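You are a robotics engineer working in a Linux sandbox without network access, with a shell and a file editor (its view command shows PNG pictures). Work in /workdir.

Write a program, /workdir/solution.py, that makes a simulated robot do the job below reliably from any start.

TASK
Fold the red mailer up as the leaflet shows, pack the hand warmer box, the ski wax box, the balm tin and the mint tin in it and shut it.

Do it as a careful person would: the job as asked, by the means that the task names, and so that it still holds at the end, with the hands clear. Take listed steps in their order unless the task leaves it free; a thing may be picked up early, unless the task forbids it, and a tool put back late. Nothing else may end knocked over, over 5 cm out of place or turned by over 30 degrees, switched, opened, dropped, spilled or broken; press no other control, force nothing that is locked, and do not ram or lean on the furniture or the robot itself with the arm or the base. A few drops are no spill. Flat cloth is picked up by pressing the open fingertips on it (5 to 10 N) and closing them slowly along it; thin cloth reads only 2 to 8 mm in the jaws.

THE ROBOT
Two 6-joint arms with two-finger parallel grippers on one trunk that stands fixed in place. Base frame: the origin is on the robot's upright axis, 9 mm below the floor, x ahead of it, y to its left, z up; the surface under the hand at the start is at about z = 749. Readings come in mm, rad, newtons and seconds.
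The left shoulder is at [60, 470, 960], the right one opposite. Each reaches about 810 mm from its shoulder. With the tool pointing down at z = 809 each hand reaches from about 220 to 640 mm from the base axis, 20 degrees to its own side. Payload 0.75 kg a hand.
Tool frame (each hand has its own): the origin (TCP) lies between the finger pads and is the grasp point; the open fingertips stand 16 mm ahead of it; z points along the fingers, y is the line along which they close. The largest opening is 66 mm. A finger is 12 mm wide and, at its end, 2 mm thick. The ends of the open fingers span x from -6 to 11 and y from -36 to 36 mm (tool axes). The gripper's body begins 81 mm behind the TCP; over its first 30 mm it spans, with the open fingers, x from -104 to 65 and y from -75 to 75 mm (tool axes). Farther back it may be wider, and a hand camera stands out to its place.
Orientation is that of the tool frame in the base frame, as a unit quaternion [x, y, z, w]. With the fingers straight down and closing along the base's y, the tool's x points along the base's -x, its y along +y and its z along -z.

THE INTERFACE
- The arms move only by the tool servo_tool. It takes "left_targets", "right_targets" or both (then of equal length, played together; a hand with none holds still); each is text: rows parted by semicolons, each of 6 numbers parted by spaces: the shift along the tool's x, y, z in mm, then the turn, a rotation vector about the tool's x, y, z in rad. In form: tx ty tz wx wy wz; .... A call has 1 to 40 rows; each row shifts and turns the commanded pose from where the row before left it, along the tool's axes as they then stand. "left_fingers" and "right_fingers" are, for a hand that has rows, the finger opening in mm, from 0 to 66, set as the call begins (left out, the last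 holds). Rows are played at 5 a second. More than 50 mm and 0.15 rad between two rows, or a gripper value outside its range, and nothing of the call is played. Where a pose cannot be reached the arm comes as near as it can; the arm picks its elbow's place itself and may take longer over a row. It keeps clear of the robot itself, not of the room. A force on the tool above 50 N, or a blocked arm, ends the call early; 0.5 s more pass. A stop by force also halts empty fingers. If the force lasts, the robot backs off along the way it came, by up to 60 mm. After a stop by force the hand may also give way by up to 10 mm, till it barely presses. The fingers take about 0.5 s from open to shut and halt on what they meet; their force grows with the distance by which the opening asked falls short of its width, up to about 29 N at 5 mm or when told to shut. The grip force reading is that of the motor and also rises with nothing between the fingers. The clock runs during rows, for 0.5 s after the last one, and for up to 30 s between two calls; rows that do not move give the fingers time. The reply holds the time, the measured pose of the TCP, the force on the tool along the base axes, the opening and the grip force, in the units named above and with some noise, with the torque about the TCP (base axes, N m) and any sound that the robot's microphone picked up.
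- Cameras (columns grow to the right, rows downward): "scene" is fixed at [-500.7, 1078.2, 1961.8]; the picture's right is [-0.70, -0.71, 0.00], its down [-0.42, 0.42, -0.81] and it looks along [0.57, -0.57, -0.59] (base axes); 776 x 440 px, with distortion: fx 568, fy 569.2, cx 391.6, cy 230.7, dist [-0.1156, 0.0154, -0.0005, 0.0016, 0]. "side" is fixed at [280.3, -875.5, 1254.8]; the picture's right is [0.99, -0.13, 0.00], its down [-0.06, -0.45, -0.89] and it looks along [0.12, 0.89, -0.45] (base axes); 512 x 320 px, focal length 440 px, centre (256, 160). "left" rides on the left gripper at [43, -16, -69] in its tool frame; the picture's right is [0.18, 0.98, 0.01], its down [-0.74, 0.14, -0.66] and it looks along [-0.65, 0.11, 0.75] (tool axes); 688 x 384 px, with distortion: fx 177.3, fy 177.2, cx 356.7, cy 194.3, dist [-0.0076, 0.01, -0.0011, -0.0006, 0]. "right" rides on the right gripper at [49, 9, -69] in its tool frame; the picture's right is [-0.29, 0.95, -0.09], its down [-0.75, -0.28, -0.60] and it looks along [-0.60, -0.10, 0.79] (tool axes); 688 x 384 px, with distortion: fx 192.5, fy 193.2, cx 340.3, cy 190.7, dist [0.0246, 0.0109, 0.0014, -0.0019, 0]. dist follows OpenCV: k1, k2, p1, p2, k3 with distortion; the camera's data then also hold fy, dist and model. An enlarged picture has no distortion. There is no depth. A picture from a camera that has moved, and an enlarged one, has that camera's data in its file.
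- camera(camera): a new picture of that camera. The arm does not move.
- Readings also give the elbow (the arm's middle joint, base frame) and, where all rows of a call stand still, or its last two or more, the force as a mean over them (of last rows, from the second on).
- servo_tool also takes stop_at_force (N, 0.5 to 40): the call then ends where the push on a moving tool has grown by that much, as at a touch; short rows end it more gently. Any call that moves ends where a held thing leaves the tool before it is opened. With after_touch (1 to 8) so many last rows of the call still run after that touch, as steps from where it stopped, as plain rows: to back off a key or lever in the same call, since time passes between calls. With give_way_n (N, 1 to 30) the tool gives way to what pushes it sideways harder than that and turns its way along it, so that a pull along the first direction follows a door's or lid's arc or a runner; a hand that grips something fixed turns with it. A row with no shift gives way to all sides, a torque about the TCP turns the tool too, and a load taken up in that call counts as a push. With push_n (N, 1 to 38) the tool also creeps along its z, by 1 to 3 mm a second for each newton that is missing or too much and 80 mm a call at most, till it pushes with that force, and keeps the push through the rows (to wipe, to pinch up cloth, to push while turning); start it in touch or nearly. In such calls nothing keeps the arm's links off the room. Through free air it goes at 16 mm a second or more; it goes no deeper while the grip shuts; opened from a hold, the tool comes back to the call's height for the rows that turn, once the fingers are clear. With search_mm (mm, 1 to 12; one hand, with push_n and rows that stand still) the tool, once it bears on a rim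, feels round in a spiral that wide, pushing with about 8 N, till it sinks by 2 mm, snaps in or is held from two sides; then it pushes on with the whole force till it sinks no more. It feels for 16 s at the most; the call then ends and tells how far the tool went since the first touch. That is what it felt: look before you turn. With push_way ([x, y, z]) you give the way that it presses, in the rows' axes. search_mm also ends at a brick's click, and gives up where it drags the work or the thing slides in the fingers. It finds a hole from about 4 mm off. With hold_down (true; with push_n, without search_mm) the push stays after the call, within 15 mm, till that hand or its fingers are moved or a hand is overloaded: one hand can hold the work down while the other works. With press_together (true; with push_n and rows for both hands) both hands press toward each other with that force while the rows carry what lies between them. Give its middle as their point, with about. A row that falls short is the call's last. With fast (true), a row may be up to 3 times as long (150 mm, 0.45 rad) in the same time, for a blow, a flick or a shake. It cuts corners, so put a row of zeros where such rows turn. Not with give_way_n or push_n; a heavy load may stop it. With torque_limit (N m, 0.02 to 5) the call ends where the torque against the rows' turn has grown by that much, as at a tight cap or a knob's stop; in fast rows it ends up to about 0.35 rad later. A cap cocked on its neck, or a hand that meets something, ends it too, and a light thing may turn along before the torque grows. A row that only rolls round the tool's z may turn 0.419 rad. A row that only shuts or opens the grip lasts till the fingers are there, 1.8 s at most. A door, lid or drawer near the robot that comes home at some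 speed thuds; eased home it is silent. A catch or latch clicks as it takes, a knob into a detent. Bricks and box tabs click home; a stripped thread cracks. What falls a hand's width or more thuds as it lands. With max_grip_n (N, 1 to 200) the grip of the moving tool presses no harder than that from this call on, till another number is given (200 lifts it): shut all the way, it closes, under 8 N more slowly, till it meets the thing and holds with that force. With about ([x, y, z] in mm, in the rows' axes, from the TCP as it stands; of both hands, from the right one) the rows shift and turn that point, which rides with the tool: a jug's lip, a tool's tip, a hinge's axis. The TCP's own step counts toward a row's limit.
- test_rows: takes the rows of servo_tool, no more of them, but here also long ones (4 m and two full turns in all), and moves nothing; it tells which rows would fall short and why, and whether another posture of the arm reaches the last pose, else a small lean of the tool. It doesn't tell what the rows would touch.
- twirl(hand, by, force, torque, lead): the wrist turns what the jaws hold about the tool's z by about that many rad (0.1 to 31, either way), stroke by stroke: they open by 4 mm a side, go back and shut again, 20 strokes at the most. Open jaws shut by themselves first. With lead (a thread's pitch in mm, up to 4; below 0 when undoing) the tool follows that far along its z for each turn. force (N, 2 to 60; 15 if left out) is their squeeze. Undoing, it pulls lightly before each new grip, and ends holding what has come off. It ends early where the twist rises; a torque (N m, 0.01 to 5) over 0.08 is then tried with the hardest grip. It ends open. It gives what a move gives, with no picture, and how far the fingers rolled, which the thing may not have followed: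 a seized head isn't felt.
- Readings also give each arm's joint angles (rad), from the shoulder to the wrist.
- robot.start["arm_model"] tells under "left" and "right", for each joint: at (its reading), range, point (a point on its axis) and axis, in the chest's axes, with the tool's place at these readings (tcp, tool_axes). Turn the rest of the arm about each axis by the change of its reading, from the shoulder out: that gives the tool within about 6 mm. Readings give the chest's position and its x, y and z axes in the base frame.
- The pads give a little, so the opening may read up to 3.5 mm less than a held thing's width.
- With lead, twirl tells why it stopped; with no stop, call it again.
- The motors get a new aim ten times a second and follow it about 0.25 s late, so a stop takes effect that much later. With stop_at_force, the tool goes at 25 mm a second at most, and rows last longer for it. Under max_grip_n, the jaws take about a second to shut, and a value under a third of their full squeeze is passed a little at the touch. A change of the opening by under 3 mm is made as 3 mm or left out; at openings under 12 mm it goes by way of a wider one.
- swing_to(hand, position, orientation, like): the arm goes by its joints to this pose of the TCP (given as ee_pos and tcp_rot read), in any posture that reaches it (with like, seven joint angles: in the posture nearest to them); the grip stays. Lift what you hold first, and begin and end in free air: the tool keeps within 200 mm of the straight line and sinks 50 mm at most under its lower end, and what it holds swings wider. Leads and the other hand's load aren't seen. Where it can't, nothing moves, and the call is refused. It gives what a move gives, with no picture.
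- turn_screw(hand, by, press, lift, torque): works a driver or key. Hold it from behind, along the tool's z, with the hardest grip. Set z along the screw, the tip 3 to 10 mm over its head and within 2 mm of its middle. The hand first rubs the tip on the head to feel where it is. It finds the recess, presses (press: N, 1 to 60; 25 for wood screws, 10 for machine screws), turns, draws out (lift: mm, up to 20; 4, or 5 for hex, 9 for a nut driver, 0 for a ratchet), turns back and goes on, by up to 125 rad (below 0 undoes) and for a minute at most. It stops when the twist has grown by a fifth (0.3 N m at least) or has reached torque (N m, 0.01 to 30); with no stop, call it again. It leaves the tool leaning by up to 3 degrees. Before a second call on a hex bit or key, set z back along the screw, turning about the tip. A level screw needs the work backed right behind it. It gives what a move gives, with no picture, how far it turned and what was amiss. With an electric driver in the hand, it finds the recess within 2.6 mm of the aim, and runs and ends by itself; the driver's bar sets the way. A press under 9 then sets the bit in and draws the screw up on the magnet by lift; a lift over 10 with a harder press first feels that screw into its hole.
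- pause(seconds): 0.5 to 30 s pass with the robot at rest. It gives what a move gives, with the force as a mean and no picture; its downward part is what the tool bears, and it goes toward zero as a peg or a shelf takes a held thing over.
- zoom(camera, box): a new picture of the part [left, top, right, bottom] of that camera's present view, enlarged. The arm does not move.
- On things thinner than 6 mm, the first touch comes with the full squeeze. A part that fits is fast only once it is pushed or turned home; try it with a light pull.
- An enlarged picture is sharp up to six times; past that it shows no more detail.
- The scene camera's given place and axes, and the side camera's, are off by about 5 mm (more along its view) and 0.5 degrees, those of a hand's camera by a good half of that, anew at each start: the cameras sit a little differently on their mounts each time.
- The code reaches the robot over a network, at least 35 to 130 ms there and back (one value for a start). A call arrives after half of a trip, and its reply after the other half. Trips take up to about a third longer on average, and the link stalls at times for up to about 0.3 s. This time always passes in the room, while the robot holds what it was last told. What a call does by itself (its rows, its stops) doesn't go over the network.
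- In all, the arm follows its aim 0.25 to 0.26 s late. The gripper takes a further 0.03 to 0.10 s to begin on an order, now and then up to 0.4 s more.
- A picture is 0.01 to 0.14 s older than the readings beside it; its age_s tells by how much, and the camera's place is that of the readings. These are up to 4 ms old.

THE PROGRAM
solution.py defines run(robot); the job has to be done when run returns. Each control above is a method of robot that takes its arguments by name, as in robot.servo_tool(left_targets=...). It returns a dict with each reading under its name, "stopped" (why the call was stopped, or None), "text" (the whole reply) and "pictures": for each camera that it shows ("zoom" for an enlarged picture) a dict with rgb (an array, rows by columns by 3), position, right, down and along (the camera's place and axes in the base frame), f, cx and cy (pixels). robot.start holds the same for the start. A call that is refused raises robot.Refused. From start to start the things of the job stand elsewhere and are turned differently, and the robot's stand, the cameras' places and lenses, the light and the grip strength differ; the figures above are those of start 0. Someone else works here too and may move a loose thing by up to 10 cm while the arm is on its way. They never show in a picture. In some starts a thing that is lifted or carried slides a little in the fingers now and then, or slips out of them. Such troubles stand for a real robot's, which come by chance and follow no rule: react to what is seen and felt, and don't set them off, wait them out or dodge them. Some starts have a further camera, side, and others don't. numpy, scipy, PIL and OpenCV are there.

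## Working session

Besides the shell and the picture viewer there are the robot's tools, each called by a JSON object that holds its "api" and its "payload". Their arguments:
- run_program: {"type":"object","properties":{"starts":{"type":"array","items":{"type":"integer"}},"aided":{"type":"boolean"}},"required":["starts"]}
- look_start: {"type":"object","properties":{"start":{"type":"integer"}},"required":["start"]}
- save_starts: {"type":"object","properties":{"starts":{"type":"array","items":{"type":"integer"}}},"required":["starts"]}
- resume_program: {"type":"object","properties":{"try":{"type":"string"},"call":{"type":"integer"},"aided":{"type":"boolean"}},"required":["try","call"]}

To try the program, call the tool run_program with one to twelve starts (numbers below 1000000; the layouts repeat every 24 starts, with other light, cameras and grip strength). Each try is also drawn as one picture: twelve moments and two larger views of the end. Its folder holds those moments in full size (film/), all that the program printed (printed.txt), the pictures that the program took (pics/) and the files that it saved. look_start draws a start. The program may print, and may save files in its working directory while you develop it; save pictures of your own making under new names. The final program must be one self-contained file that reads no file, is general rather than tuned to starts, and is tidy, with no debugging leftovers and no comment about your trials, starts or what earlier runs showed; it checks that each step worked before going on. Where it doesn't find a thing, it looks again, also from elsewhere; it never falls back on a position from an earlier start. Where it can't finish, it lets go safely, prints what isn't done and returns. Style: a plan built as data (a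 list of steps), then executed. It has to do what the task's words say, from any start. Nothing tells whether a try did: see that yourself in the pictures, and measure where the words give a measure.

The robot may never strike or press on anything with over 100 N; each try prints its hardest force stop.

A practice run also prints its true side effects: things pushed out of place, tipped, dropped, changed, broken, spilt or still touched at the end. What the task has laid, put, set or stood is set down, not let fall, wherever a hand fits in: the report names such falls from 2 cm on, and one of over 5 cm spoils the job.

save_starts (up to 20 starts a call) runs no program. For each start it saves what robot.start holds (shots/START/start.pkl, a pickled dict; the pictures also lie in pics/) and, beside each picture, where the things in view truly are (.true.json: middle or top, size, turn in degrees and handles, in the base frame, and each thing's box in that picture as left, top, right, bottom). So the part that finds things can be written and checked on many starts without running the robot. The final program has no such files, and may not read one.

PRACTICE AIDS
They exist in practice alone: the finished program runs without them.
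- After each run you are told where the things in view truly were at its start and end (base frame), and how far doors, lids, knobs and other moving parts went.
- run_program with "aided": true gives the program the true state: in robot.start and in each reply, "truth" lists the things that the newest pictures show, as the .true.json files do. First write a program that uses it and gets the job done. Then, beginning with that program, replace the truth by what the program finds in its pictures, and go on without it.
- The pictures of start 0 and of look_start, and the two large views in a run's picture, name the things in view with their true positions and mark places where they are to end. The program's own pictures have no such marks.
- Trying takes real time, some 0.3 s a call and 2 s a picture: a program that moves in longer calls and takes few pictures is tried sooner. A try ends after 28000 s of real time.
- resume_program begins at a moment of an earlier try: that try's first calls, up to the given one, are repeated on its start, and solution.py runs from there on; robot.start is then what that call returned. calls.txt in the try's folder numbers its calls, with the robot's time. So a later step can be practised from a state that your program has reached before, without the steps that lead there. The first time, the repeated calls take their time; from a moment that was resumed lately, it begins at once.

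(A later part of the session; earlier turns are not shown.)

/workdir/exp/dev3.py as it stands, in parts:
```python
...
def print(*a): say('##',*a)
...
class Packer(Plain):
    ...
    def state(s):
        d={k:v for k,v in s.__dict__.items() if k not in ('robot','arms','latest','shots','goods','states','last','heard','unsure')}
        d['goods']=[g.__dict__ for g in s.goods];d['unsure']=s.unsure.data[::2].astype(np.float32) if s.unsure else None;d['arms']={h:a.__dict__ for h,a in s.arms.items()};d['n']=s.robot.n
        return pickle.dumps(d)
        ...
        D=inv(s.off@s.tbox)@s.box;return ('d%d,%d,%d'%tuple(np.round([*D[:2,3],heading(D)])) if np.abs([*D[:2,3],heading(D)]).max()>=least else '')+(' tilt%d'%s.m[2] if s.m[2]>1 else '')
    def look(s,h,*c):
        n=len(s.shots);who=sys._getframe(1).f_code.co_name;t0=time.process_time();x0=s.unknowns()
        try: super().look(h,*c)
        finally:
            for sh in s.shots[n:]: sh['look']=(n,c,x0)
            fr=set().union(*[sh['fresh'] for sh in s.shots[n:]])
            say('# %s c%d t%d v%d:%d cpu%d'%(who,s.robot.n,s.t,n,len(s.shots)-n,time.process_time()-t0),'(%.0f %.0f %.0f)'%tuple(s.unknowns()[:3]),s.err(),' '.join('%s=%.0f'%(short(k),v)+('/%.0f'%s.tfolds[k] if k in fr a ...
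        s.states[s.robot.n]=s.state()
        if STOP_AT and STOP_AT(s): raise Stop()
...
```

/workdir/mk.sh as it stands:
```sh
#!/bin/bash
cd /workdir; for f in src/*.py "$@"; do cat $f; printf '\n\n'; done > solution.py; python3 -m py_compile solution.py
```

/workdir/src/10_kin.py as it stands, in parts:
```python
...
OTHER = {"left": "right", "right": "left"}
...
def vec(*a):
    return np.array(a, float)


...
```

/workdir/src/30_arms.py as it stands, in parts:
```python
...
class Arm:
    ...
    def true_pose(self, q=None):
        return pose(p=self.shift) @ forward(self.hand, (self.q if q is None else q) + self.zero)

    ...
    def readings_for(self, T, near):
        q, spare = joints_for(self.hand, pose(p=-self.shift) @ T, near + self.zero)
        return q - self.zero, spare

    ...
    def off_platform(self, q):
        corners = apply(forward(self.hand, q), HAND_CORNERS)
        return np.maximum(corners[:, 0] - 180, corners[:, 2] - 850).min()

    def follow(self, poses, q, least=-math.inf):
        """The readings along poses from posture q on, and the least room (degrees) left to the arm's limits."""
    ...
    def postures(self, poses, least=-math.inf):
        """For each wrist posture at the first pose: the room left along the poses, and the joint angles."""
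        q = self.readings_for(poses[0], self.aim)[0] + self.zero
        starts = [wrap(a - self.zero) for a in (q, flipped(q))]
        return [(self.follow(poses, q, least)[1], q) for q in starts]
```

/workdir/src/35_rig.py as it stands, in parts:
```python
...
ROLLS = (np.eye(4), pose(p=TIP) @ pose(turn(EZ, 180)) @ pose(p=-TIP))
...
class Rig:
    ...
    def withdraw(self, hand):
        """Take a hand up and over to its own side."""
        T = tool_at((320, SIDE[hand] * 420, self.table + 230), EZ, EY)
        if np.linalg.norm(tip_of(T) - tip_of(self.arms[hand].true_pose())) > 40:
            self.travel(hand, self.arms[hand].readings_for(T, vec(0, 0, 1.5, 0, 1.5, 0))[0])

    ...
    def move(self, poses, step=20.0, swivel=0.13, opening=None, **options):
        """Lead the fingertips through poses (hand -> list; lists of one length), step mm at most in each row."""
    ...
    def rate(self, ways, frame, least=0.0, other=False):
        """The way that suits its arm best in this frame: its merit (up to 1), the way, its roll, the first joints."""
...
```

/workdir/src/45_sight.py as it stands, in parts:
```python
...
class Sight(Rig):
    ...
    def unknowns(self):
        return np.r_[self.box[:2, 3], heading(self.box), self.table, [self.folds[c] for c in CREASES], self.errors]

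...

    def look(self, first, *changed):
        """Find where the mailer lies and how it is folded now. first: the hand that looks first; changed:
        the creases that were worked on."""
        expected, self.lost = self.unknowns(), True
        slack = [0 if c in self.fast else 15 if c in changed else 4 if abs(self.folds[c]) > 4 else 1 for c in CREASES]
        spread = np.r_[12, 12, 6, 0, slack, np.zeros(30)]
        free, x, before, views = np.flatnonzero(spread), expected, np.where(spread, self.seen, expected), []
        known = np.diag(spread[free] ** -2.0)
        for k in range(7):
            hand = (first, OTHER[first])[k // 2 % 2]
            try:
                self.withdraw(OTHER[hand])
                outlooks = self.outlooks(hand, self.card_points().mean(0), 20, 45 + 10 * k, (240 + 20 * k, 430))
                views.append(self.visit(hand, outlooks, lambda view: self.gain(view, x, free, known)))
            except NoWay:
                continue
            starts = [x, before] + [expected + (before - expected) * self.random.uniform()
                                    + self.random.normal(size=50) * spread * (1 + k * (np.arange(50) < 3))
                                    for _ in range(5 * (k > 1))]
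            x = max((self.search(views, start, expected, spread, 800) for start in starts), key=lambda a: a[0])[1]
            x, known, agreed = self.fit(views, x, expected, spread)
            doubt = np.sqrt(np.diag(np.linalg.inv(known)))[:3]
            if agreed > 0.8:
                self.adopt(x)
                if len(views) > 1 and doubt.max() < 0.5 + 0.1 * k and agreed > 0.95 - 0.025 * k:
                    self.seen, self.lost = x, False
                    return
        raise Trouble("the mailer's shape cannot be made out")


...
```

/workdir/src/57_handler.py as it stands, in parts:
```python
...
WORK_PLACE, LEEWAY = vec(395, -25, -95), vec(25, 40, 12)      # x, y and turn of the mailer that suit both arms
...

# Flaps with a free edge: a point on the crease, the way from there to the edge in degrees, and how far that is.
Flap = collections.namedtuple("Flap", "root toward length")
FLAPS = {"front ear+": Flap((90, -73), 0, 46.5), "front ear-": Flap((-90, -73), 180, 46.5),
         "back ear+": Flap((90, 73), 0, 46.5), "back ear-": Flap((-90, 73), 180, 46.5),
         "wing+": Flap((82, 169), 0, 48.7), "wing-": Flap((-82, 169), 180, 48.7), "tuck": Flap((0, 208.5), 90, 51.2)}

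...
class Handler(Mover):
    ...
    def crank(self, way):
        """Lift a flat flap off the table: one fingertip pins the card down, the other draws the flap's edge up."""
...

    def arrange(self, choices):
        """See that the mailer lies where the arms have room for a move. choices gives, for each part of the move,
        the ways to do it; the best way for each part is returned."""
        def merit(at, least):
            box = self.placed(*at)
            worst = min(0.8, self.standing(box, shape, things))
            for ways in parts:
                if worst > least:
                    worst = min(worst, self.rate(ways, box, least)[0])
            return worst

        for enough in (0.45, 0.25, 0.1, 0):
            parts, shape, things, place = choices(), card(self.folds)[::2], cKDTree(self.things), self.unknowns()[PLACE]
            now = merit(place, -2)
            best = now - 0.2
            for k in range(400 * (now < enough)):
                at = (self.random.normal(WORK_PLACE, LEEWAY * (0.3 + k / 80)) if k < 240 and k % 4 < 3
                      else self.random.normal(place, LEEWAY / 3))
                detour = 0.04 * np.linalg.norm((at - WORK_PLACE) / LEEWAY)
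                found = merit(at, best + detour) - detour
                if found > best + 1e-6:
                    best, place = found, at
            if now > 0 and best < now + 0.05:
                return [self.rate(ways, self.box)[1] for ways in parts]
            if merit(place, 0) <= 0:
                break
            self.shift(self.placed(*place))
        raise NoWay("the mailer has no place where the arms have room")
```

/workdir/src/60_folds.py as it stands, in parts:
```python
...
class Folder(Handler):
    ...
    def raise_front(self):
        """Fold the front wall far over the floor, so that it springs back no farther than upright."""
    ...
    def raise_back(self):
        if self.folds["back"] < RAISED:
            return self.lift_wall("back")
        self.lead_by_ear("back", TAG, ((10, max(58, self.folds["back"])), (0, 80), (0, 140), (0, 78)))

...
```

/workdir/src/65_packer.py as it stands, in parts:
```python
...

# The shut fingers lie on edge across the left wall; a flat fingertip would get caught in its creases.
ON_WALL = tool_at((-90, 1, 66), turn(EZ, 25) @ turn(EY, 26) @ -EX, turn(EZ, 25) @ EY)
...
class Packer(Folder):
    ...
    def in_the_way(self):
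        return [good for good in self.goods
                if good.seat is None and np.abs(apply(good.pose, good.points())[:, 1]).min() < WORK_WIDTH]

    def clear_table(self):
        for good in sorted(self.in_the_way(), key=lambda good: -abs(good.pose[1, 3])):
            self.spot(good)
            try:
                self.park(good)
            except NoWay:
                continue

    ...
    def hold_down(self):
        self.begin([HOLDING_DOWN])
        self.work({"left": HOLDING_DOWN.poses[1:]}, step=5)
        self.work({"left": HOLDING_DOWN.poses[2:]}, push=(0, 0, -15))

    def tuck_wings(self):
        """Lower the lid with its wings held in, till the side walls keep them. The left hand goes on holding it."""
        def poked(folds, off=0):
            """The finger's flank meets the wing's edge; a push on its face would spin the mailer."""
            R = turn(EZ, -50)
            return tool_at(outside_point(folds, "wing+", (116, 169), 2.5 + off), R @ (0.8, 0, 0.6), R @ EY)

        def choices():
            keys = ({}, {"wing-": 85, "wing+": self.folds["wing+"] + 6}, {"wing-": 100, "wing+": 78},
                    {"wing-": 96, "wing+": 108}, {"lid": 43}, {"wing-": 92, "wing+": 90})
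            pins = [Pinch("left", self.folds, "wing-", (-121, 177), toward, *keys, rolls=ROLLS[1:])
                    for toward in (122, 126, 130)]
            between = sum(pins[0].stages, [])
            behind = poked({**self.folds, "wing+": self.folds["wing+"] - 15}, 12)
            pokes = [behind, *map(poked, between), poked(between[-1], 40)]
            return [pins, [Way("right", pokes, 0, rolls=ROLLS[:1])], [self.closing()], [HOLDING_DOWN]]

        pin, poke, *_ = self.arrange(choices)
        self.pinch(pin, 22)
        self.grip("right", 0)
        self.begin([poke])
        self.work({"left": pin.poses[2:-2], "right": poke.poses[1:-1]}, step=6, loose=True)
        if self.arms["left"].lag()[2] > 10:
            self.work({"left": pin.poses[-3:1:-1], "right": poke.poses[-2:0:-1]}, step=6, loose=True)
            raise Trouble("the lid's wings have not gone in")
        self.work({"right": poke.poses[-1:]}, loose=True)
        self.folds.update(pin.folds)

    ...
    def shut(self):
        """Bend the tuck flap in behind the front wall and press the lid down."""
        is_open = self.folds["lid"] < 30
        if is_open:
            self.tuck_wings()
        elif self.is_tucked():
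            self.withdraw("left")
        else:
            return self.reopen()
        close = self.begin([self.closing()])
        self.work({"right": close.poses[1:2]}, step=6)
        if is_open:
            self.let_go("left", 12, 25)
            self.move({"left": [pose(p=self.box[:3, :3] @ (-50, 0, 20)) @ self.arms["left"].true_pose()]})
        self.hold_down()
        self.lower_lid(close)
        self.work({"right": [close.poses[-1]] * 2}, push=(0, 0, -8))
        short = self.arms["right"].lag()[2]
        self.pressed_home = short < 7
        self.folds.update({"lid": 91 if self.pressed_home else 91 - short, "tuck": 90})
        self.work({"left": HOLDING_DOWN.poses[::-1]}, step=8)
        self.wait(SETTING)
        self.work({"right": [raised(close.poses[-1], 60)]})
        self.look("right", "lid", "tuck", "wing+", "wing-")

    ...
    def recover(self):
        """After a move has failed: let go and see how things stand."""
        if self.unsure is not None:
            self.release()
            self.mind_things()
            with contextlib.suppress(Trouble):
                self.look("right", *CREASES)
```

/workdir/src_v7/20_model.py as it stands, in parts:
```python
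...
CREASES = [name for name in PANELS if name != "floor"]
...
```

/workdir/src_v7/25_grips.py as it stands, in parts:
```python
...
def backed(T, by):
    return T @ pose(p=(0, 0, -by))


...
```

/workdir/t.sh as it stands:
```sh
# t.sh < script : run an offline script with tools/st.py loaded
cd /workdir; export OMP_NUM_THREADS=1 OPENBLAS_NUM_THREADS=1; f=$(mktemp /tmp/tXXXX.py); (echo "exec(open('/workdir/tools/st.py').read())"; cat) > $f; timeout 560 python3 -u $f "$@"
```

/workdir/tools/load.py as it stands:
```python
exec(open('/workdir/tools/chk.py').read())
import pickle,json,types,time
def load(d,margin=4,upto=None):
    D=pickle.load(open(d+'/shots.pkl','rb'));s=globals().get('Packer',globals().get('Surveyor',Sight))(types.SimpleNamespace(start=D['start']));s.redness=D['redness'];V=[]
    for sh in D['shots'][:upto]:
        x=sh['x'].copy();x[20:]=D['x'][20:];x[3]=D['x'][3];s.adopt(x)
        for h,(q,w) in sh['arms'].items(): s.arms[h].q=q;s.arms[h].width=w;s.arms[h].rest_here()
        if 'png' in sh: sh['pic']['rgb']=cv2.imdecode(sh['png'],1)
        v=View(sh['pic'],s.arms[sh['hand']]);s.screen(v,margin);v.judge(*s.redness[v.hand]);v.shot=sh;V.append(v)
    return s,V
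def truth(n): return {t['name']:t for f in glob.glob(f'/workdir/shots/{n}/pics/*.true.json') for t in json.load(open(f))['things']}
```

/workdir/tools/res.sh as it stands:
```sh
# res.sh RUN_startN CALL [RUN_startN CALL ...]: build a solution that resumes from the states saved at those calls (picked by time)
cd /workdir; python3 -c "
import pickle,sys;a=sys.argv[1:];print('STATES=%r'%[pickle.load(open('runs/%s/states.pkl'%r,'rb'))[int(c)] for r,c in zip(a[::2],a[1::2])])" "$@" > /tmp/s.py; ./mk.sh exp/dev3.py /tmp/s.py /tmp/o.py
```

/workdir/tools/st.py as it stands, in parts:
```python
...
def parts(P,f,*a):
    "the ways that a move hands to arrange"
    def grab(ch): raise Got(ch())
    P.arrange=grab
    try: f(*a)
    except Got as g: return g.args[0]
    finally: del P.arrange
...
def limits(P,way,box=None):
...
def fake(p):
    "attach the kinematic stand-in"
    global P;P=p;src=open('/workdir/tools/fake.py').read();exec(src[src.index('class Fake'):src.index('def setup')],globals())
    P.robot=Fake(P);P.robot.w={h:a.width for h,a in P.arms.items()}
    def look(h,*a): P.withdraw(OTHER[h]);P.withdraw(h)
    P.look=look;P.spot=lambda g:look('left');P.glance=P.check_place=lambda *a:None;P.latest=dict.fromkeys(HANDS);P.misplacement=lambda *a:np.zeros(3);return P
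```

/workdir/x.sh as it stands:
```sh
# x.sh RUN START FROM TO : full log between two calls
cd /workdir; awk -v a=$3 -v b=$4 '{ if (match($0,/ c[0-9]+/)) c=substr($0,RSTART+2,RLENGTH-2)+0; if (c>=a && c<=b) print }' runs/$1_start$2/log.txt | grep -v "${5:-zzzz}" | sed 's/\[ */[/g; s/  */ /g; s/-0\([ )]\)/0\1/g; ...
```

```bash
cd /workdir && cat f24.sh; cat tools/fake.py | head -70; grep -l "w[+-]=2[0-9]" runs/0[78]*/log.txt | tr '\n' ' '; echo; for d in runs/07[1-9]_* runs/08*; do n=$(grep -c "^# crank.*\(w[+-]\|tuck\)=[12][0-9]" $d/log.txt); [ $n -gt 0 ] && echo "$d: $(grep "^# crank.*\(w[+-]\|tuck\)=" $d/log.txt | grep -o "\(w[+-]\|tuck\)=[0-9-]*" | tr '\n' ' ') | $(grep "^# roll_strip" $d/log.txt | grep -o "\(w[+-]\|tuck\)=[0-9/-]*" | tr '\n' ' ')"; done
```

```text
cd /workdir; export OMP_NUM_THREADS=1 OPENBLAS_NUM_THREADS=1; mkdir -p /tmp/f; echo ${2:-$(seq 0 23)} | tr ' ' '\n' | xargs -P2 -I{} sh -c "timeout 400 python3 -u tools/fake.py {} $1 > /tmp/f/{}.txt 2>&1"; for n in ${2:-$(seq 0 23)}; do echo -n "$n: "; grep -v '^\[array\|^clear_table .. ok' /tmp/f/$n.txt | tr '\n' ';' | sed 's/raise_front \[\] ok//g; s/  */ /g; s/back ear/be/g' | tr -d "'[]" | cut -c1-260; done
"""Kinematic stand-in for the robot: runs the plan on recorded maps. usage: fake.py START"""
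exec(open('/workdir/tools/load.py').read())
import traceback
class Fake:
    class Refused(Exception): pass
    def __init__(s,p): s.q={h:p.arms[h].q for h in HANDS};s.w={h:66. for h in HANDS};s.t=0
    def reply(s,**k):
        r=dict(stopped=None,text='click')
        for h in HANDS:
            g=-SIDE[h];r[h+'_joint angles']=np.insert(s.q[h]*[g,1,1,g,1,g],2,0);r[h+'_gripper_width']=s.w[h];r[h+'_force']=[0,0,0]
        return r
    pause=reply
    def swing_to(s,hand,position,orientation,like):
        s.q[hand]=read_joints(hand,{hand+'_joint angles':like});s.t+=3;return s.reply()
    def servo_tool(s,**k):
        for h in HANDS:
            if h+'_targets' in k:
                s.q[h]=P.arms[h].aim;s.t+=.5+.2*k[h+'_targets'].count(';');s.w[h]=k.get(h+'_fingers',s.w[h])
                if k.get('max_grip_n')==11: s.w[h]=60
                if k.get(h+'_fingers')==0:
                    f=sys._getframe()
                    while f:
                        n=f.f_code.co_name;L=f.f_locals
                        if n=='travel': break
                        w={'carry':lambda:L['good'].size[0]-1,'pinch':lambda:L['way'].thick-.8,'clamp':lambda:8.5,'crease_strip':lambda:2,'shift':lambda:8.5,'seat_tab':lambda:8.5}.get(n)
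                        if w: s.w[h]=w();break
                        f=f.f_back
        return s.reply()
def setup(n):
    global P
    rec=sorted(glob.glob(f'/workdir/runs/05[5-9]_start{n}')+glob.glob(f'/workdir/runs/0[6-9]?_start{n}'));T=truth(n)
    if rec: P,V=load(rec[0],upto=30);V=V[:22:2]+V[22:30];P.find_goods(V);P.map_table(V)
    else:
        P,V=load('/workdir/runs/055_start17',upto=30);m=T['red mailer'];P.box=P.placed(*m['centre'][:2],m['yaw']);P.edge=P.placed(min(240,*[T[g.name]['centre'][0]-50 for g in P.goods]),0,0);P.unsure=cKDTree([(0,0,0)])
        l=T.get('leaflet',dict(centre=(680,330),yaw=-90));foot=P.placed(*l['centre'][:2],l['yaw']+90)@pose(p=(-72,-228,0));board=block((0,),range(-10,471,16),range(0,300,18));P.stand=apply(foot,np.vstack([board+0.5*board[:,2:]*EX,block(range(0,220,10),(-10,),(3,))]))
    for g in P.goods: t=T[g.name];g.pose=P.placed(*t['centre'][:2],t['yaw']+90);g.size=vec(*t['size'][1::-1])
    P.mind_things();P.robot=Fake(P)
    def look(h,*a): P.withdraw(OTHER[h]);P.withdraw(h)
    P.look=look;P.spot=lambda g:look('left');P.glance=P.check_place=lambda *a:None;P.latest=dict.fromkeys(HANDS);P.misplacement=lambda *a:np.zeros(3)
    sh=P.shift;P.shift=lambda goal:(print('   shift',goal[:2,3].round(),round(heading(goal))),sh(goal))
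    ar=P.arrange
    cr=P.crank;P.crank=lambda w:(print('   crank',w.note[0],w.hand),cr(w))
    fo=P.fold
    def fold(w,*a,**k):
        if w.route: print(' leg',w.hand[0],list(w.folds),round(heading(P.box@w.route[-1])),end='')
        f=dict(P.folds);fo(w,*a,**k)
    P.fold=fold
    def arrange(parts):
        try: r=ar(parts)
        except NoWay: print([why(w,P.box) for w in parts()]);raise
        m=[10*P.rate(w,P.box,-1)[0] for w in parts()];print('%s'%np.round(m),[why(w,P.box) for w in parts()] if min(m)<2 else '',end=' ');return r
    P.arrange=arrange
    return P
def why(ways,box):
    o=[]
    for w in ways:
        arm=P.arms[w.hand]
        for i,roll in enumerate(w.rolls):
            room,q=max(arm.postures(box@w.dense@roll),key=lambda a:a[0]);path=arm.follow(box@w.poses@roll,q)[0]
            c=[P.clearance(w.hand,at,w.opening,np.vstack([apply(box,sc),P.things]),False,False) for at,sc in zip(path,w.scenes)]
            o+=['%s%d room %.0f gap %.0f@%d'%(w.hand[0],i,room,min(c),np.argmin(c))]
    return ', '.join(o)
def step(name,*a):
    t=time.time()
    try: getattr(P,name)(*a);print(name,[getattr(x,'name',x) for x in a],'ok t=%d cpu=%d'%(P.robot.t,time.time()-t))
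    except Trouble as e: print(name,'FAIL',e,[(f.name,f.lineno) for f in traceback.extract_tb(e.__traceback__)][1:]);sys.exit()
if __name__=='__main__':
    setup(int(sys.argv[1]))
    step('clear_table');print([g.pose[:2,3].round() for g in P.goods])
    while not P.flattened:
runs/078_start13/log.txt runs/089_start41/log.txt runs/089_start56/log.txt 
runs/072_start4: tuck=22  | 
runs/078_start17: tuck=19  | 
runs/081_start22: tuck=21  | tuck=19 
runs/081_start28: tuck=-2 tuck=22  | 
runs/081_start32: tuck=22  | tuck=17 
runs/083_start33: tuck=21  | tuck=18 
runs/089_start41: w-=24 tuck=-1 tuck=21  | tuck=19 w-=85 
runs/089_start46: tuck=11 tuck=30  | tuck=28 
runs/089_start52: tuck=21  | 
runs/089_start56: w-=24  | w-=83 grep: runs/075_start10/log.txt: No such file or directory
bash: [: -gt: unary operator expected
```

```bash
cd /workdir && cp -r src src_v8 && python3 - <<'E'
import sys; sys.path.insert(0,'tools'); from ed import *
sub('57','''         "wing+": Flap((82, 169), 0, 48.7), "wing-": Flap((-82, 169), 180, 48.7), "tuck": Flap((0, 208.5), 90, 51.2)}''','''         "tuck": Flap((0, 208.5), 90, 51.2)}''')
sub('57','''# Flaps with a free edge: a point on the crease, the way from there to the edge in degrees, and how far that is.
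''','''# Flaps that may serve as handles: a point on the crease, the way from there to the free edge in degrees, and how far
# that is. The lid's wings are not among them, since a bent one is in the hands' way when the side walls are rolled.
''')
E
tail -12 tools/fake.py; time ./f24.sh x "3 4 8 9 13 17 21 22"
```

```text
    while not P.flattened:
        step('raise_front')
        if P.folds['front']==60: P.folds['front']=47
    P.folds['front']=86
    if len(sys.argv)>2: sys.exit()
    while P.folds['back']<70: step('raise_back');P.folds['back']={60:47,78:73}.get(P.folds['back'],0)
    for sd in (-1,1): step('fold_ears',sd)
    for sd in (1,1,-1,-1): step('roll_side',sd)
    G=P.goods
    for a in ((G[0],-1),(G[1],1),(G[2],-1,G[0]),(G[3],1,G[1])):
        while a[0].seat is None: step('pack',*a)
    step('fold_flaps');P.folds['tuck']=56;step('shut')
3:  shift 394. -26. -96; crank be+ left; leg l be+ -167 leg r be+ -969. crank front ear+ right; t=144 cpu=2; shift 423. -24. -72; leg r be+ -729. t=186 cpu=1; shift 400. -75. -131; leg r front -1318. t=222 cpu=2;
4:  crank front ear+ left; t=57 cpu=0; shift 395. -46. -62; crank be- right; leg r be- 167 crank tuck right; leg r tuck -149 leg r tuck -120 leg l be- -629. t=180 cpu=15; shift  408. -103. -131; leg r front -103 leg r front -1318. t=233 cpu=4;
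8:  crank front ear+ left; t=70 cpu=0; shift 372. -71. -57; crank tuck right; leg r tuck -154 leg r tuck -122 crank front ear- left; leg l front ear- -82 leg r front ear+ -579. t=182 cpu=12; shift 434. -22. -112; leg r front -1125. t=226 cpu=3;
9:  shift 394. -28. -95; crank be+ left; leg l be+ 28 crank tuck left; leg l tuck -10 leg l tuck -39 leg r be+ -958. crank front ear+ right; t=193 cpu=9; shift 424. -23. -71; leg r be+ -718. t=235 cpu=1; shift 431. -3. -62; leg r front -625. t=269 cpu=4;
13:  crank front ear+ left; t=68 cpu=0; shift 424. -27. -71; crank be- left; leg r be- -23 leg l be- -719. t=151 cpu=5; shift 432. -11. -113; leg r front -1135. t=186 cpu=4;
17:  crank front ear- right; t=75 cpu=0; shift 404. -34. -114; leg r front ear- 127 leg r front ear- 153 leg r front ear- 69 leg r front ear- -45 leg r front ear- -65 leg l front ear- -96 leg l front ear- -1148. t=230 cpu=10; shift  411. -133. -94; leg l front -94
21:  crank front ear- right; t=56 cpu=0; shift 419. -19. -109; crank be+ right; leg l be+ 144raise_front FAIL the left arm cannot follow the move (raise_front, 43), (lift_wall, 30), (lead_by_ear, 17), (arrange, 49), (arrange, 214), (<lambda>, 40), (shift, 172), (f
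22:  shift 381. -35. -93; crank be+ right; leg l be+ 152 leg r be+ -136 leg r be+ -9310. crank front ear+ right; t=148 cpu=3; shift  380. -120. -59; leg r be+ -599. t=191 cpu=1; shift  423. -153. -92; leg r front -925. t=224 cpu=2;
real	1m6.994s
user	2m5.167s
sys	0m1.512s
```

```bash
cd /workdir && cat > /tmp/dry.py <<'E'
import time
for run in sys.argv[1:]:
  out=[]
  for seed in range(4):
    D=pickle.load(open('/workdir/runs/%s/states.pkl'%run,'rb'));P=state(run,min(D));P.folds=dict.fromkeys(CREASES,0.)
    P.random=np.random.default_rng(seed+10);fake(P);tr=[];n=[0,0];t0=time.time()
    cr=P.crank;fo=P.fold
    def crank(w): n[0]+=1;cr(w)
    def fold(w,*a,**k): n[1]+=bool(w.route);fo(w,*a,**k)
    P.crank=crank;P.fold=fold
    try:
        if P.in_the_way(): P.clear_table()
    except Trouble as e: tr.append('clear')
    for k in range(7):
        if P.flattened: break
        try:
            P.raise_front()
            if P.folds['front']==60: P.folds['front']=52
        except Trouble as e: tr.append(str(e)[-16:]);P.recover()
    P.folds['front']=87
    for k in range(7):
        if P.folds['back']>70 or not P.flattened: break
        try: P.raise_back();P.folds['back']={60:49,78:76}.get(P.folds['back'],0)
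        except Trouble as e: tr.append('B'+str(e)[-16:]);P.recover()
    out.append('%s c%d s%d %ds %s'%('ok' if P.folds['back']>70 else 'FAIL',*n,time.time()-t0,tr or ''))
  print(run,' | '.join(out))
E
(./t.sh 089_start41 089_start56 089_start46 089_start37 < /tmp/dry.py > /tmp/d1.txt 2>&1 &) ; ./t.sh 089_start45 089_start52 083_start33 081_start27 < /tmp/dry.py; sleep 20; cat /tmp/d1.txt
```

```text
089_start45 ok c3 s5 12s  | ok c2 s6 23s  | ok c3 s6 24s  | ok c3 s7 27s 
089_start52 ok c3 s7 30s  | ok c3 s7 30s  | ok c3 s7 29s  | ok c3 s5 16s 
083_start33 ok c3 s8 27s  | ok c3 s8 24s  | ok c3 s6 24s  | ok c3 s7 26s 
081_start27 ok c3 s7 24s  | ok c3 s7 23s  | ok c3 s7 25s  | ok c3 s7 23s 
089_start41 ok c2 s9 24s  | ok c2 s9 34s  | ok c2 s8 26s  | ok c3 s7 31s 
089_start56 ok c2 s5 18s  | ok c2 s5 18s  | ok c4 s8 33s  | ok c2 s5 17s 
089_start46 ok c3 s8 32s  | ok c3 s8 19s  | ok c3 s8 18s  | ok c3 s10 20s 
089_start37 ok c3 s8 36s  | ok c2 s6 25s  | ok c2 s5 21s  | ok c2 s8 26s 
```

```bash
cd /workdir && ./x.sh 089 45 820 930 "moved\|glance" | head -70; for s in 37 38 40 46 49 52; do echo "== $s"; awk '/^# fold_flaps/{f=1} f' runs/089_start$s/log.txt | grep -v "moved\|glance" | awk '/lower/{exit} {print}' | tr -s ' ' | cut -c1-90| tail -n 9 | tr '\n' ';'; echo; done
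```

```text
 fold c820 r -1,-2,-1 w25.8 d-34,-3,2 
 fold c821 r -1,0,0 w25.8 d-34,-3,2 
# shift c829 t1519 v126:2 cpu1 (395 -25 -97) d0,2,0 
 pinch c836 l 0,0,-2 w21.9 
 pinch c837 l 0,1,-1 w1.8 
 tuck_ c838 r 0,0,2 w0.0 
 tuck_ c841 l -1,1,3 w1.8 r 1,-1,-2 w0.0 w+=89 w-=93
 tuck_ c842 r -1,0,-1 w0.0 
 shut c846 r 1,3,3 w61.0 B=91 lid=40 tuck=62
 let_g c847 l -2,1,1 w11.7 w-=87
## While trying to shut the lid: the left arm cannot follow the move.
## at [('shut', 2008), ('let_go', 1514), ('move', 637)] c847
 relea c849 l 0,0,-1 w29.9 
 relea c851 l -2,1,1 w29.9 
 relea c853 r 0,1,0 w66.0 
 relea c855 r 1,0,-3 w66.0 lid=21 tuck=58 w+=68 w-=56
# recover c866 t1589 v129:2 cpu3 (396 -24 -97) d0,-1,0 lid=23 w+=80/68 w-=55
 pinch c872 l 0,1,0 w21.9 
 pinch c873 l -1,1,-1 w1.8 
 tuck_ c874 r -1,-1,1 w0.0 
 tuck_ c877 l -2,1,1 w1.8 r 0,1,-2 w0.0 d2,-4,-1 w+=89 w-=92
 tuck_ c878 r -1,0,1 w0.0 d2,-4,-1 w+=87
 shut c882 r 1,3,3 w61.0 lid=41
 let_g c883 l -2,1,-1 w11.7 w-=87
## While trying to shut the lid: the left arm cannot follow the move.
## at [('shut', 2008), ('let_go', 1514), ('move', 637)] c883
 relea c885 l 0,0,0 w29.9 
 relea c888 l -1,-1,-5 w29.9 
 relea c890 r 0,1,1 w66.0 
 relea c892 r 0,-1,-2 w66.0 lid=22 w+=69 w-=56
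# recover c900 t1652 v132:2 cpu1 (400 -21 -96) d-1,2,0 lid=24 w+=68 w-=56
 pinch c907 l 0,0,0 w25.8 
 pinch c908 l 0,1,0 w8.7 i-=87
 lead_ c909 l 0,0,0 w8.7 d2,-36,19 
 fold c910 l 0,0,-2 w25.8 d2,-36,19 t-=92
 fold c911 l -1,-1,-1 w25.8 d2,-36,19 
# shift c919 t1688 v135:2 cpu1 (435 -35 -115) d0,2,0 
 pinch c925 l -1,1,-1 w22.1 w+=65
 pinch c926 l 0,1,-1 w1.8 
 tuck_ c927 r -1,1,1 w0.0 
 tuck_ c930 l -2,1,2 w1.8 r 0,0,-1 w0.0 tilt2 w+=87 w-=93
== 37
 tuck_ c971 r 0,0,1 w0.0 ; tuck_ c973 l -1,4,5 w1.8 r 0,0,0 w0.0 d3,-6,-1 tilt2 w+=89 w-=92; tuck_ c974 r 0,1,0 w0.0 d3,-6,-1 tilt2 w+=87; shut c978 r 0,6,7 w61.4 d3,-6,-1 tilt2 B=91 lid=37 tuck=64; let_g c979 l -1,2,3 w11.7 d3,-6,-1 lid=39 tuck=62 w-=87; let_g c980 l 0,1,1 w11.7 d3,-6,-1 ; shut c981 l 2,1,0 w11.7 d3,-6,-1 ; hold_ c985 l 0,-1,1 w0.0 d3,-6,-1 lid=41 tuck=61; hold_ c986 l -1,1,0 w0.0 d3,-6,-1 ;
== 38
 tuck_ c845 r 0,1,1 w0.0 ; tuck_ c847 l -2,2,4 w1.7 r 0,1,2 w0.0 d3,-3,-1 w+=87 w-=93; tuck_ c848 r 0,2,1 w0.0 d3,-3,-1 ; shut c852 r 1,4,3 w61.4 d4,-2,-1 B=91 lid=38 tuck=64; let_g c853 l -2,2,3 w11.9 d4,-2,-1 w-=87; let_g c854 l -1,-1,-1 w11.9 d4,-2,-1 ; shut c855 l 1,-1,-3 w11.9 d4,-2,-1 ; hold_ c860 l 0,0,1 w0.0 d4,-2,-1 ; hold_ c861 l 1,2,1 w0.0 d4,-2,-1 ;
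== 40
 tuck_ c881 r 0,0,1 w0.0 ; tuck_ c884 l -2,2,2 w2.2 r 0,0,-1 w0.0 d3,-6,0 tilt2 w+=88 w-=93; tuck_ c885 r -2,-2,0 w0.0 d2,-6,0 tilt2 ; shut c889 r 2,3,5 w61.2 d4,-5,0 B=91 lid=39 tuck=60; let_g c890 l -4,2,0 w11.9 d4,-5,0 lid=41 tuck=58 w-=88; let_g c891 l 1,0,2 w11.9 d4,-4,0 ; shut c892 l 1,0,0 w11.9 d4,-4,0 ; hold_ c896 l -1,0,0 w0.0 d4,-4,0 ; hold_ c897 l -1,1,0 w0.0 d4,-4,0 ;
== 46
 tuck_ c984 r 0,0,1 w0.0 ; tuck_ c987 l -1,3,5 w1.9 r -2,1,-2 w0.0 w+=92 w-=93; tuck_ c988 r -2,1,-1 w0.0 w+=87; shut c992 r 0,5,5 w60.5 B=91 lid=38 tuck=67; let_g c993 l -1,3,4 w11.8 lid=40 tuck=65 w-=87; let_g c994 l 1,1,0 w12.2 lid=42 tuck=63; shut c995 l 1,0,0 w12.2 ; hold_ c999 l 0,0,0 w0.0 ; hold_ c1000 l 1,0,1 w0.0 ;
== 49
 tuck_ c861 r 1,0,1 w0.0 ; tuck_ c863 l -1,3,5 w2.0 r 0,0,-1 w0.0 d2,-7,-1 tilt3 w+=90 w-=92; tuck_ c864 r -1,0,-1 w0.0 d2,-7,-1 tilt3 w+=87; shut c868 r 2,4,3 w60.6 d3,-4,-1 B=91 lid=39 tuck=64; let_g c869 l -3,2,2 w12.0 d3,-4,-1 w-=87; let_g c870 l -1,0,-1 w12.0 d3,-4,-1 ; shut c871 l 0,0,-1 w12.0 d3,-4,-1 ; hold_ c875 l -1,2,1 w0.0 d4,-3,-1 ; hold_ c876 l -1,2,1 w0.0 d4,-3,-1 w-=90;
== 52
 tuck_ c969 r 0,1,2 w0.0 ; tuck_ c971 l -2,2,3 w1.8 r -2,0,-1 w0.0 d2,-4,-1 tilt2 w+=92 w-=92; tuck_ c972 r -2,0,1 w0.0 d2,-3,-1 tilt2 w+=87; shut c976 r 1,2,2 w60.8 B=91 lid=40 tuck=64; let_g c977 l -1,1,1 w12.0 w-=87; let_g c978 l 0,2,0 w11.7 ; shut c979 l -1,0,0 w11.7 ; hold_ c984 l -1,1,2 w0.0 ; hold_ c985 l -1,2,2 w0.0 ;
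```

```bash
cd /workdir && ./t.sh <<'E'
for run,c in (('089_start45',815),('089_start45',829),('089_start45',866),('089_start45',919),('089_start39',800),('089_start38',840)):
    P=state(run,c);print(run,c,P.unknowns()[:4],{k:round(P.folds[k]) for k in ('lid','tuck','wing+','wing-')})
    ps=parts(P,P.tuck_wings)
    print([round(P.rate(w,P.box,-1)[0],2) for w in ps])
    for w in ps[0]: print('  ',limits(P,w))
    pin=P.rate(ps[0],P.box,-1)[1];arm=P.arms['left']
    for room,q in arm.postures(P.box@pin.dense@ROLLS[1]):
        if room>-5:
            path=arm.follow(P.box@pin.dense@ROLLS[1],q)[0];T=P.box@pin.poses[-3]@ROLLS[1]
            print('   room',round(room,1),[round(arm.follow([backed(T,b)],path[-3])[1],1) for b in (0,8,17,25,35)],[round(arm.off_platform(arm.readings_for(backed(T,b),path[-3])[0]),1) for b in (0,8,17,25,35)])
E
```

```text
089_start45 815 [394.8   8.6 -94.4 737.4] {'lid': -1, 'tuck': 59, 'wing+': 57, 'wing-': 56}
[np.float64(-0.24), np.float64(0.83), np.float64(0.47), np.float64(0.96)]
   l n24 r0 plat -4@22 j5 20@18 sing 24@2 | r0 plat -5@22 j3 1@0 sing 22@2
   l n24 r0 plat -26@23 sing 16@2 j5 17@18 | r0 plat -27@23 j3 6@0 sing 15@2
   l n24 
   room -4.3 [np.float64(13.6), np.float64(12.8), np.float64(-4.5), np.float64(-0.3), np.float64(5.1)] [np.float64(6.8), np.float64(6.4), np.float64(-2.3), np.float64(-0.1), np.float64(2.6)]
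   room -4.9 [np.float64(14.5), np.float64(11.5), np.float64(-5.2), np.float64(-0.9), np.float64(4.5)] [np.float64(7.3), np.float64(5.8), np.float64(-2.6), np.float64(-0.4), np.float64(2.2)]
089_start45 829 [395.2 -25.2 -97.2 737.4] {'lid': 0, 'tuck': 58, 'wing+': 57, 'wing-': 55}
[np.float64(0.11), np.float64(0.9), np.float64(0.89), np.float64(0.96)]
   l n24 r0 plat 3@22 j5 23@18 sing 26@2 | r0 j3 -1@0 plat 2@22 sing 25@2
   l n24 r0 plat -26@23 sing 19@2 j5 21@23 | r0 plat -27@23 j3 2@0 sing 17@2
   l n24 
   room 3.4 [np.float64(13.6), np.float64(17.9), np.float64(4.3), np.float64(-0.3), np.float64(5.0)] [np.float64(6.8), np.float64(9.0), np.float64(2.2), np.float64(-0.2), np.float64(2.5)]
   room -0.9 [np.float64(14.5), np.float64(18.8), np.float64(2.6), np.float64(-1.0), np.float64(4.4)] [np.float64(7.3), np.float64(9.4), np.float64(1.3), np.float64(-0.5), np.float64(2.2)]
089_start45 866 [395.6 -23.5 -96.8 737.4] {'lid': 23, 'tuck': 58, 'wing+': 80, 'wing-': 55}
[np.float64(0.12), np.float64(0.96), np.float64(0.95), np.float64(0.96)]
   l n22 r0 plat 1@20 sing 21@2 j1 25@16 | r0 plat 3@20 sing 22@2 j5 23@16
   l n22 r0 plat -27@21 j1 23@16 sing 25@2 | r0 plat -26@21 j5 21@21 sing 27@2
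   l n22 
   room 1.3 [np.float64(14.5), np.float64(18.8), np.float64(2.3), np.float64(-0.9), np.float64(4.4)] [np.float64(7.3), np.float64(9.4), np.float64(1.1), np.float64(-0.5), np.float64(2.2)]
   room 3.0 [np.float64(13.7), np.float64(17.9), np.float64(4.0), np.float64(-0.3), np.float64(5.0)] [np.float64(6.8), np.float64(9.0), np.float64(2.0), np.float64(-0.2), np.float64(2.5)]
089_start45 919 [ 435.3  -35.  -114.7  737.4] {'lid': 24, 'tuck': 57, 'wing+': 65, 'wing-': 57}
[np.float64(0.88), np.float64(0.93), np.float64(0.96), np.float64(0.97)]
   l n22 r0 sing 4@2 j1 27@16 plat 39@21
   l n22 r0 sing 12@2 plat 19@21 j1 25@16
   l n22 r0 plat 17@21 sing 20@2 j1 23@16
   room 16.7 [np.float64(23.1), np.float64(23.8), np.float64(24.6), np.float64(25.2), np.float64(16.7)] [np.float64(40.4), np.float64(33.1), np.float64(24.8), np.float64(17.5), np.float64(8.4)]
089_start39 800 [ 393.3    5.7 -100.   734.6] {'lid': 0, 'tuck': 58, 'wing+': 56, 'wing-': 56}
[np.float64(0.1), np.float64(0.85), np.float64(0.77), np.float64(0.96)]
   l n24 r0 plat 6@23 j5 20@18 sing 23@2
   l n24 r0 plat -26@23 sing 15@2 j5 17@23
   l n24 
   room 5.7 [np.float64(17.0), np.float64(20.2), np.float64(10.6), np.float64(1.0), np.float64(5.7)] [np.float64(8.5), np.float64(10.6), np.float64(5.3), np.float64(0.5), np.float64(2.8)]
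089_start38 840 [ 445.8  -59.9 -109.6  734.4] {'lid': 2, 'tuck': 57, 'wing+': 57, 'wing-': 58}
[np.float64(0.5), np.float64(0.93), np.float64(0.97), np.float64(0.95)]
   l n24 r0 j5 22@23 j1 23@18 plat 28@23
   l n24 r0 plat 9@23 j5 19@23 j1 26@17
   l n24 r0 plat 7@23 j5 16@23 sing 18@4
   room 9.3 [np.float64(20.6), np.float64(20.1), np.float64(19.6), np.float64(19.2), np.float64(9.3)] [np.float64(37.2), np.float64(29.8), np.float64(21.4), np.float64(13.9), np.float64(4.6)]
```

```bash
cd /workdir && python3 - <<'E'
import sys; sys.path.insert(0,'tools'); from ed import *
sub('57','''    def arrange(self, choices):
        """See that the mailer lies where the arms have room for a move. choices gives, for each part of the move,
        the ways to do it; the best way for each part is returned."""''','''    def arrange(self, choices, near=WORK_PLACE):
        """See that the mailer lies where the arms have room for a move. choices gives, for each part of the move,
        the ways to do it; the best way for each part is returned. near: where to seek a place first."""''')
sub('57','self.random.normal(WORK_PLACE, LEEWAY','self.random.normal(near, LEEWAY')
sub('57','(at - WORK_PLACE) / LEEWAY','(at - near) / LEEWAY')
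sub('65','''# The shut fingers lie on edge''','''LID_PLACE = vec(440, -50, -113)      # of the mailer, so that the hand on the left wing stays clear of the robot

# The shut fingers lie on edge''')
sub('65','pin, poke, *_ = self.arrange(choices)','pin, poke, *_ = self.arrange(choices, LID_PLACE)')
sub('45','''    def look(self, first, *changed):
        """Find where the mailer lies and how it is folded now. first: the hand that looks first; changed:
        the creases that were worked on."""''','''    def look(self, first, *changed, alone=False):
        """Find where the mailer lies and how it is folded now. first: the hand that looks first; changed:
        the creases that were worked on; alone: the other hand has to stay where it is."""''')
sub('45','''            hand = (first, OTHER[first])[k // 2 % 2]
            try:
                self.withdraw(OTHER[hand])
''','''            hand = first if alone or k % 4 < 2 else OTHER[first]
            try:
                if not alone:
                    self.withdraw(OTHER[hand])
''')
sub('65','''@ self.arms["left"].true_pose()]})
        self.hold_down()''','''@ self.arms["left"].true_pose()]})
            self.look("left", "lid", "tuck", alone=True)
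        self.hold_down()''')
E
grep "^# " runs/089_start{37,40,49}/log.txt | grep -B1 "# shut" | cut -c1-100
echo "STOP_AFTER=7" > /tmp/o.py; tools/res.sh 089_start39 800 089_start45 815; grep "^# " runs/089_start45/log.txt | grep fold_flaps
```

```text
runs/089_start37/log.txt:# shift c963 t1706 v138:2 cpu1 (442 -72 -114) d1,1,0 
runs/089_start37/log.txt:# shut c1016 t1795 v141:2 cpu1 (448 -72 -113) d1,-1,0 lid=83/91 tuck=90 w+=
--
runs/089_start40/log.txt:# shift c873 t1529 v133:3 cpu4 (412 -16 -103) d0,1,0 t+=90/81 i+=90/98
runs/089_start40/log.txt:# shut c929 t1624 v137:2 cpu1 (416 -18 -101) d0,0,0 lid=92 tuck=90 t+=90/81
--
runs/089_start49/log.txt:# shift c852 t1576 v132:2 cpu1 (442 -74 -112) d1,0,0 
runs/089_start49/log.txt:# shut c906 t1675 v135:2 cpu1 (445 -73 -111) d0,0,0 lid=92 tuck=90 w+=90 t-
# fold_flaps c811 t1481 v123:2 cpu1 (395 9 -94) d0,1,-1 tuck=59 w+=57 w-=56Traceback (most recent call last):
  File "<string>", line 2, in <module>
    import pickle,sys;a=sys.argv[1:];print('STATES=%r'%[pickle.load(open('runs/%s/states.pkl'%r,'rb'))[int(c)] for r,c in zip(a[::2],a[1::2])])
                                                        ~~~~~~~~~~~~~~~~~~~~~~~~~~~~~~~~~~~~~~~~~~~~~~^^^^^^^^
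KeyError: 815
```

{"api": "resume_program", "payload": {"try": "089_start39", "call": 799, "aided": true}}

```text
start 39: the program crashed; ended at 1441 s after 0 calls; force stops 0; side effects: none; picture: runs/090_start39/film.png
truly, at the start (base frame, mm): red mailer middle [325.0, -63.0, 736.0], turned -113.0 degrees; hand warmer box middle [367.0, -431.0, 743.0], turned -36.0 degrees; red mailer inside top [328.0, -64.0, 737.0], turned -113.0 degrees; ski wax box middle [307.0, 280.0, 744.0], turned -142.0 degrees; balm tin middle [231.0, 129.0, 743.0], turned 82.0 degrees; mint tin middle [435.0, -314.0, 742.0], turned 136.0 degrees; red mailer left outer wall middle [374.0, 50.0, 736.0], turned to -0.0 degrees (shut 90.0, open 0.0); red mailer left wall top middle [387.0, 79.0, 736.0], turned to -0.0 degrees (shut 90.0, open 0.0); red mailer left front ear middle [297.0, 72.0, 736.0], turned to -0.0 degrees (shut 90.0, open 0.0); red mailer left inner wall middle [399.0, 108.0, 736.0], turned to -0.0 degrees (shut 90.0, open 0.0); red mailer left back ear middle [442.0, 9.0, 736.0], turned to 0.0 degrees (shut 90.0, open 0.0); red mailer right back ear middle [353.0, -197.0, 736.0], turned to 0.0 degrees (shut 90.0, open 0.0); red mailer right wall top middle [263.0, -205.0, 736.0], turned to -0.0 degrees (shut 90.0, open 0.0); red mailer front wall middle [251.0, -31.0, 736.0], turned to 0.0 degrees (shut 90.0, open 0.0); red mailer right outer wall middle [276.0, -175.0, 736.0], turned to -0.0 degrees (shut 90.0, open 0.0); red mailer right inner wall middle [251.0, -234.0, 736.0], turned to -0.0 degrees (shut 90.0, open 0.0)
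truly, at the end (base frame, mm): red mailer middle [392.0, 0.0, 736.0], turned -100.0 degrees; hand warmer box middle [402.0, 31.0, 746.0], turned -10.0 degrees; red mailer inside top [396.0, -1.0, 737.0], turned -100.0 degrees; ski wax box middle [393.0, -30.0, 747.0], turned 170.0 degrees; balm tin middle [405.0, 25.0, 763.0], turned -163.0 degrees; mint tin middle [393.0, -32.0, 765.0], turned -11.0 degrees; red mailer tuck flap middle [424.0, -6.0, 908.0], turned to 57.6 degrees (shut 90.0, open 0.0); red mailer lid middle [444.0, -9.0, 844.0], turned to -0.8 degrees (shut 90.0, open 0.0); red mailer front wall middle [341.0, 9.0, 765.0], turned to 89.5 degrees (shut 90.0, open 0.0); red mailer left lid wing middle [444.0, 86.0, 845.0], turned to 56.0 degrees (shut 90.0, open 0.0); red mailer right lid wing middle [410.0, -98.0, 845.0], turned to 56.3 degrees (shut 90.0, open 0.0); red mailer left wall top middle [409.0, 89.0, 794.0], turned to 89.4 degrees (shut 90.0, open 0.0); red mailer right wall top middle [376.0, -89.0, 794.0], turned to 89.2 degrees (shut 90.0, open 0.0); red mailer left front ear middle [380.0, 94.0, 764.0], turned to 89.4 degrees (shut 90.0, open 0.0); red mailer right front ear middle [347.0, -83.0, 764.0], turned to 89.4 degrees (shut 90.0, open 0.0); red mailer left inner wall middle [408.0, 85.0, 766.0], turned to 89.9 degrees (shut 90.0, open 0.0)
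truly, parts that move: red mailer left outer wall turns from 90 (shut) to 0 (open) degrees: -0 at the start, -0 to 90.4 on the way, 89.5 at the end; red mailer left wall top turns from 90 (shut) to 0 (open) degrees: -0 at the start, -0 to 99.4 on the way, 89.4 at the end; red mailer left front ear turns from 90 (shut) to 0 (open) degrees: -0 at the start, -22.2 to 149.4 on the way, 89.4 at the end; red mailer left inner wall turns from 90 (shut) to 0 (open) degrees: -0 at the start, -0 to 110 on the way, 89.9 at the end; red mailer left back ear turns from 90 (shut) to 0 (open) degrees: 0 at the start, -1.2 to 130.5 on the way, 89.4 at the end; red mailer right back ear turns from 90 (shut) to 0 (open) degrees: 0 at the start, -0.7 to 133.2 on the way, 89.4 at the end; red mailer right wall top turns from 90 (shut) to 0 (open) degrees: -0 at the start, -0 to 107.4 on the way, 89.2 at the end; red mailer front wall turns from 90 (shut) to 0 (open) degrees: 0 at the start, 0 to 145.9 on the way, 89.5 at the end
Traceback (most recent call last):
  File "solution.py", line 2211, in run
    pickle.dump(dict(shots=P.shots,x=P.unknowns(),redness=P.redness,start=robot.start),open('shots.pkl','wb'));pickle.dump(P.states,open('states.pkl','wb'))
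                                     ~~~~~~~~~~^^
  File "solution.py", line 843, in unknowns
    return np.r_[self.box[:2, 3], heading(self.box), self.table, [self.folds[c] for c in CREASES], self.errors]
                 ~~~~~~~~^^^^^^^
TypeError: 'NoneType' object is not subscriptable
```

```bash
cd /workdir && sed -i 's/def look(s,h,\*c):/def look(s,h,*c,**kw):/; s/try: super().look(h,\*c)/try: super().look(h,*c,**kw)/' exp/dev3.py && sed -i 's/def look(h,\*a): P.withdraw(OTHER\[h\]);P.withdraw(h)/def look(h,*a,alone=False): alone or P.withdraw(OTHER[h]);P.withdraw(h)/' tools/st.py tools/fake.py && tools/res.sh 089_start39 800 089_start45 811 && grep -c "alone" solution.py
```

```text
6
```

{"api": "resume_program", "payload": {"try": "089_start39", "call": 799, "aided": true}}

```text
start 39: the program ran to its end; ended at 1584 s after 84 calls; force stops 0; side effects: none; picture: runs/091_start39/film.png
truly, at the start (base frame, mm): red mailer middle [325.0, -63.0, 736.0], turned -113.0 degrees; hand warmer box middle [367.0, -431.0, 743.0], turned -36.0 degrees; red mailer inside top [328.0, -64.0, 737.0], turned -113.0 degrees; ski wax box middle [307.0, 280.0, 744.0], turned -142.0 degrees; balm tin middle [231.0, 129.0, 743.0], turned 82.0 degrees; mint tin middle [435.0, -314.0, 742.0], turned 136.0 degrees; red mailer left outer wall middle [374.0, 50.0, 736.0], turned to -0.0 degrees (shut 90.0, open 0.0); red mailer left wall top middle [387.0, 79.0, 736.0], turned to -0.0 degrees (shut 90.0, open 0.0); red mailer left front ear middle [297.0, 72.0, 736.0], turned to -0.0 degrees (shut 90.0, open 0.0); red mailer left inner wall middle [399.0, 108.0, 736.0], turned to -0.0 degrees (shut 90.0, open 0.0); red mailer left back ear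 middle [442.0, 9.0, 736.0], turned to 0.0 degrees (shut 90.0, open 0.0); red mailer right back ear middle [353.0, -197.0, 736.0], turned to 0.0 degrees (shut 90.0, open 0.0); red mailer right wall top middle [263.0, -205.0, 736.0], turned to -0.0 degrees (shut 90.0, open 0.0); red mailer front wall middle [251.0, -31.0, 736.0], turned to 0.0 degrees (shut 90.0, open 0.0); red mailer right outer wall middle [276.0, -175.0, 736.0], turned to -0.0 degrees (shut 90.0, open 0.0); red mailer right inner wall middle [251.0, -234.0, 736.0], turned to -0.0 degrees (shut 90.0, open 0.0)
truly, at the end (base frame, mm): red mailer middle [434.0, -62.0, 736.0], turned -110.0 degrees; hand warmer box middle [446.0, -34.0, 746.0], turned -19.0 degrees; red mailer inside top [438.0, -63.0, 737.0], turned -110.0 degrees; ski wax box middle [429.0, -93.0, 747.0], turned 160.0 degrees; balm tin middle [448.0, -40.0, 763.0], turned -172.0 degrees; mint tin middle [428.0, -93.0, 765.0], turned -20.0 degrees; red mailer right wall top middle [404.0, -147.0, 794.0], turned to 89.1 degrees (shut 90.0, open 0.0); red mailer right outer wall middle [403.0, -150.0, 765.0], turned to 89.5 degrees (shut 90.0, open 0.0); red mailer right inner wall middle [405.0, -143.0, 766.0], turned to 90.2 degrees (shut 90.0, open 0.0); red mailer right lid wing middle [408.0, -140.0, 771.0], turned to 88.9 degrees (shut 90.0, open 0.0); leaflet middle [629.0, 233.0, 867.0], turned -78.0 degrees; red mailer lid middle [435.0, -62.0, 792.0], turned to 91.4 degrees (shut 90.0, open 0.0); red mailer back wall middle [482.0, -79.0, 765.0], turned to 91.3 degrees (shut 90.0, open 0.0); red mailer tuck flap middle [388.0, -46.0, 764.0], turned to 88.2 degrees (shut 90.0, open 0.0); red mailer front wall middle [385.0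, -45.0, 765.0], turned to 89.1 degrees (shut 90.0, open 0.0)
truly, parts that move: red mailer left outer wall turns from 90 (shut) to 0 (open) degrees: -0 at the start, -0 to 89.7 on the way, 89.5 at the end; red mailer left wall top turns from 90 (shut) to 0 (open) degrees: -0 at the start, -0 to 89.4 on the way, 89.4 at the end; red mailer left front ear turns from 90 (shut) to 0 (open) degrees: -0 at the start, -0 to 89.5 on the way, 89.4 at the end; red mailer left inner wall turns from 90 (shut) to 0 (open) degrees: -0 at the start, -0 to 89.9 on the way, 89.9 at the end; red mailer left back ear turns from 90 (shut) to 0 (open) degrees: 0 at the start, 0 to 0 on the way, 0 at the end; red mailer right back ear turns from 90 (shut) to 0 (open) degrees: 0 at the start, 0 to 89.5 on the way, 89.4 at the end; red mailer right wall top turns from 90 (shut) to 0 (open) degrees: -0 at the start, -0 to 89.4 on the way, 89.1 at the end; red mailer front wall turns from 90 (shut) to 0 (open) degrees: 0 at the start, 0 to 89.5 on the way, 89.1 at the end
```

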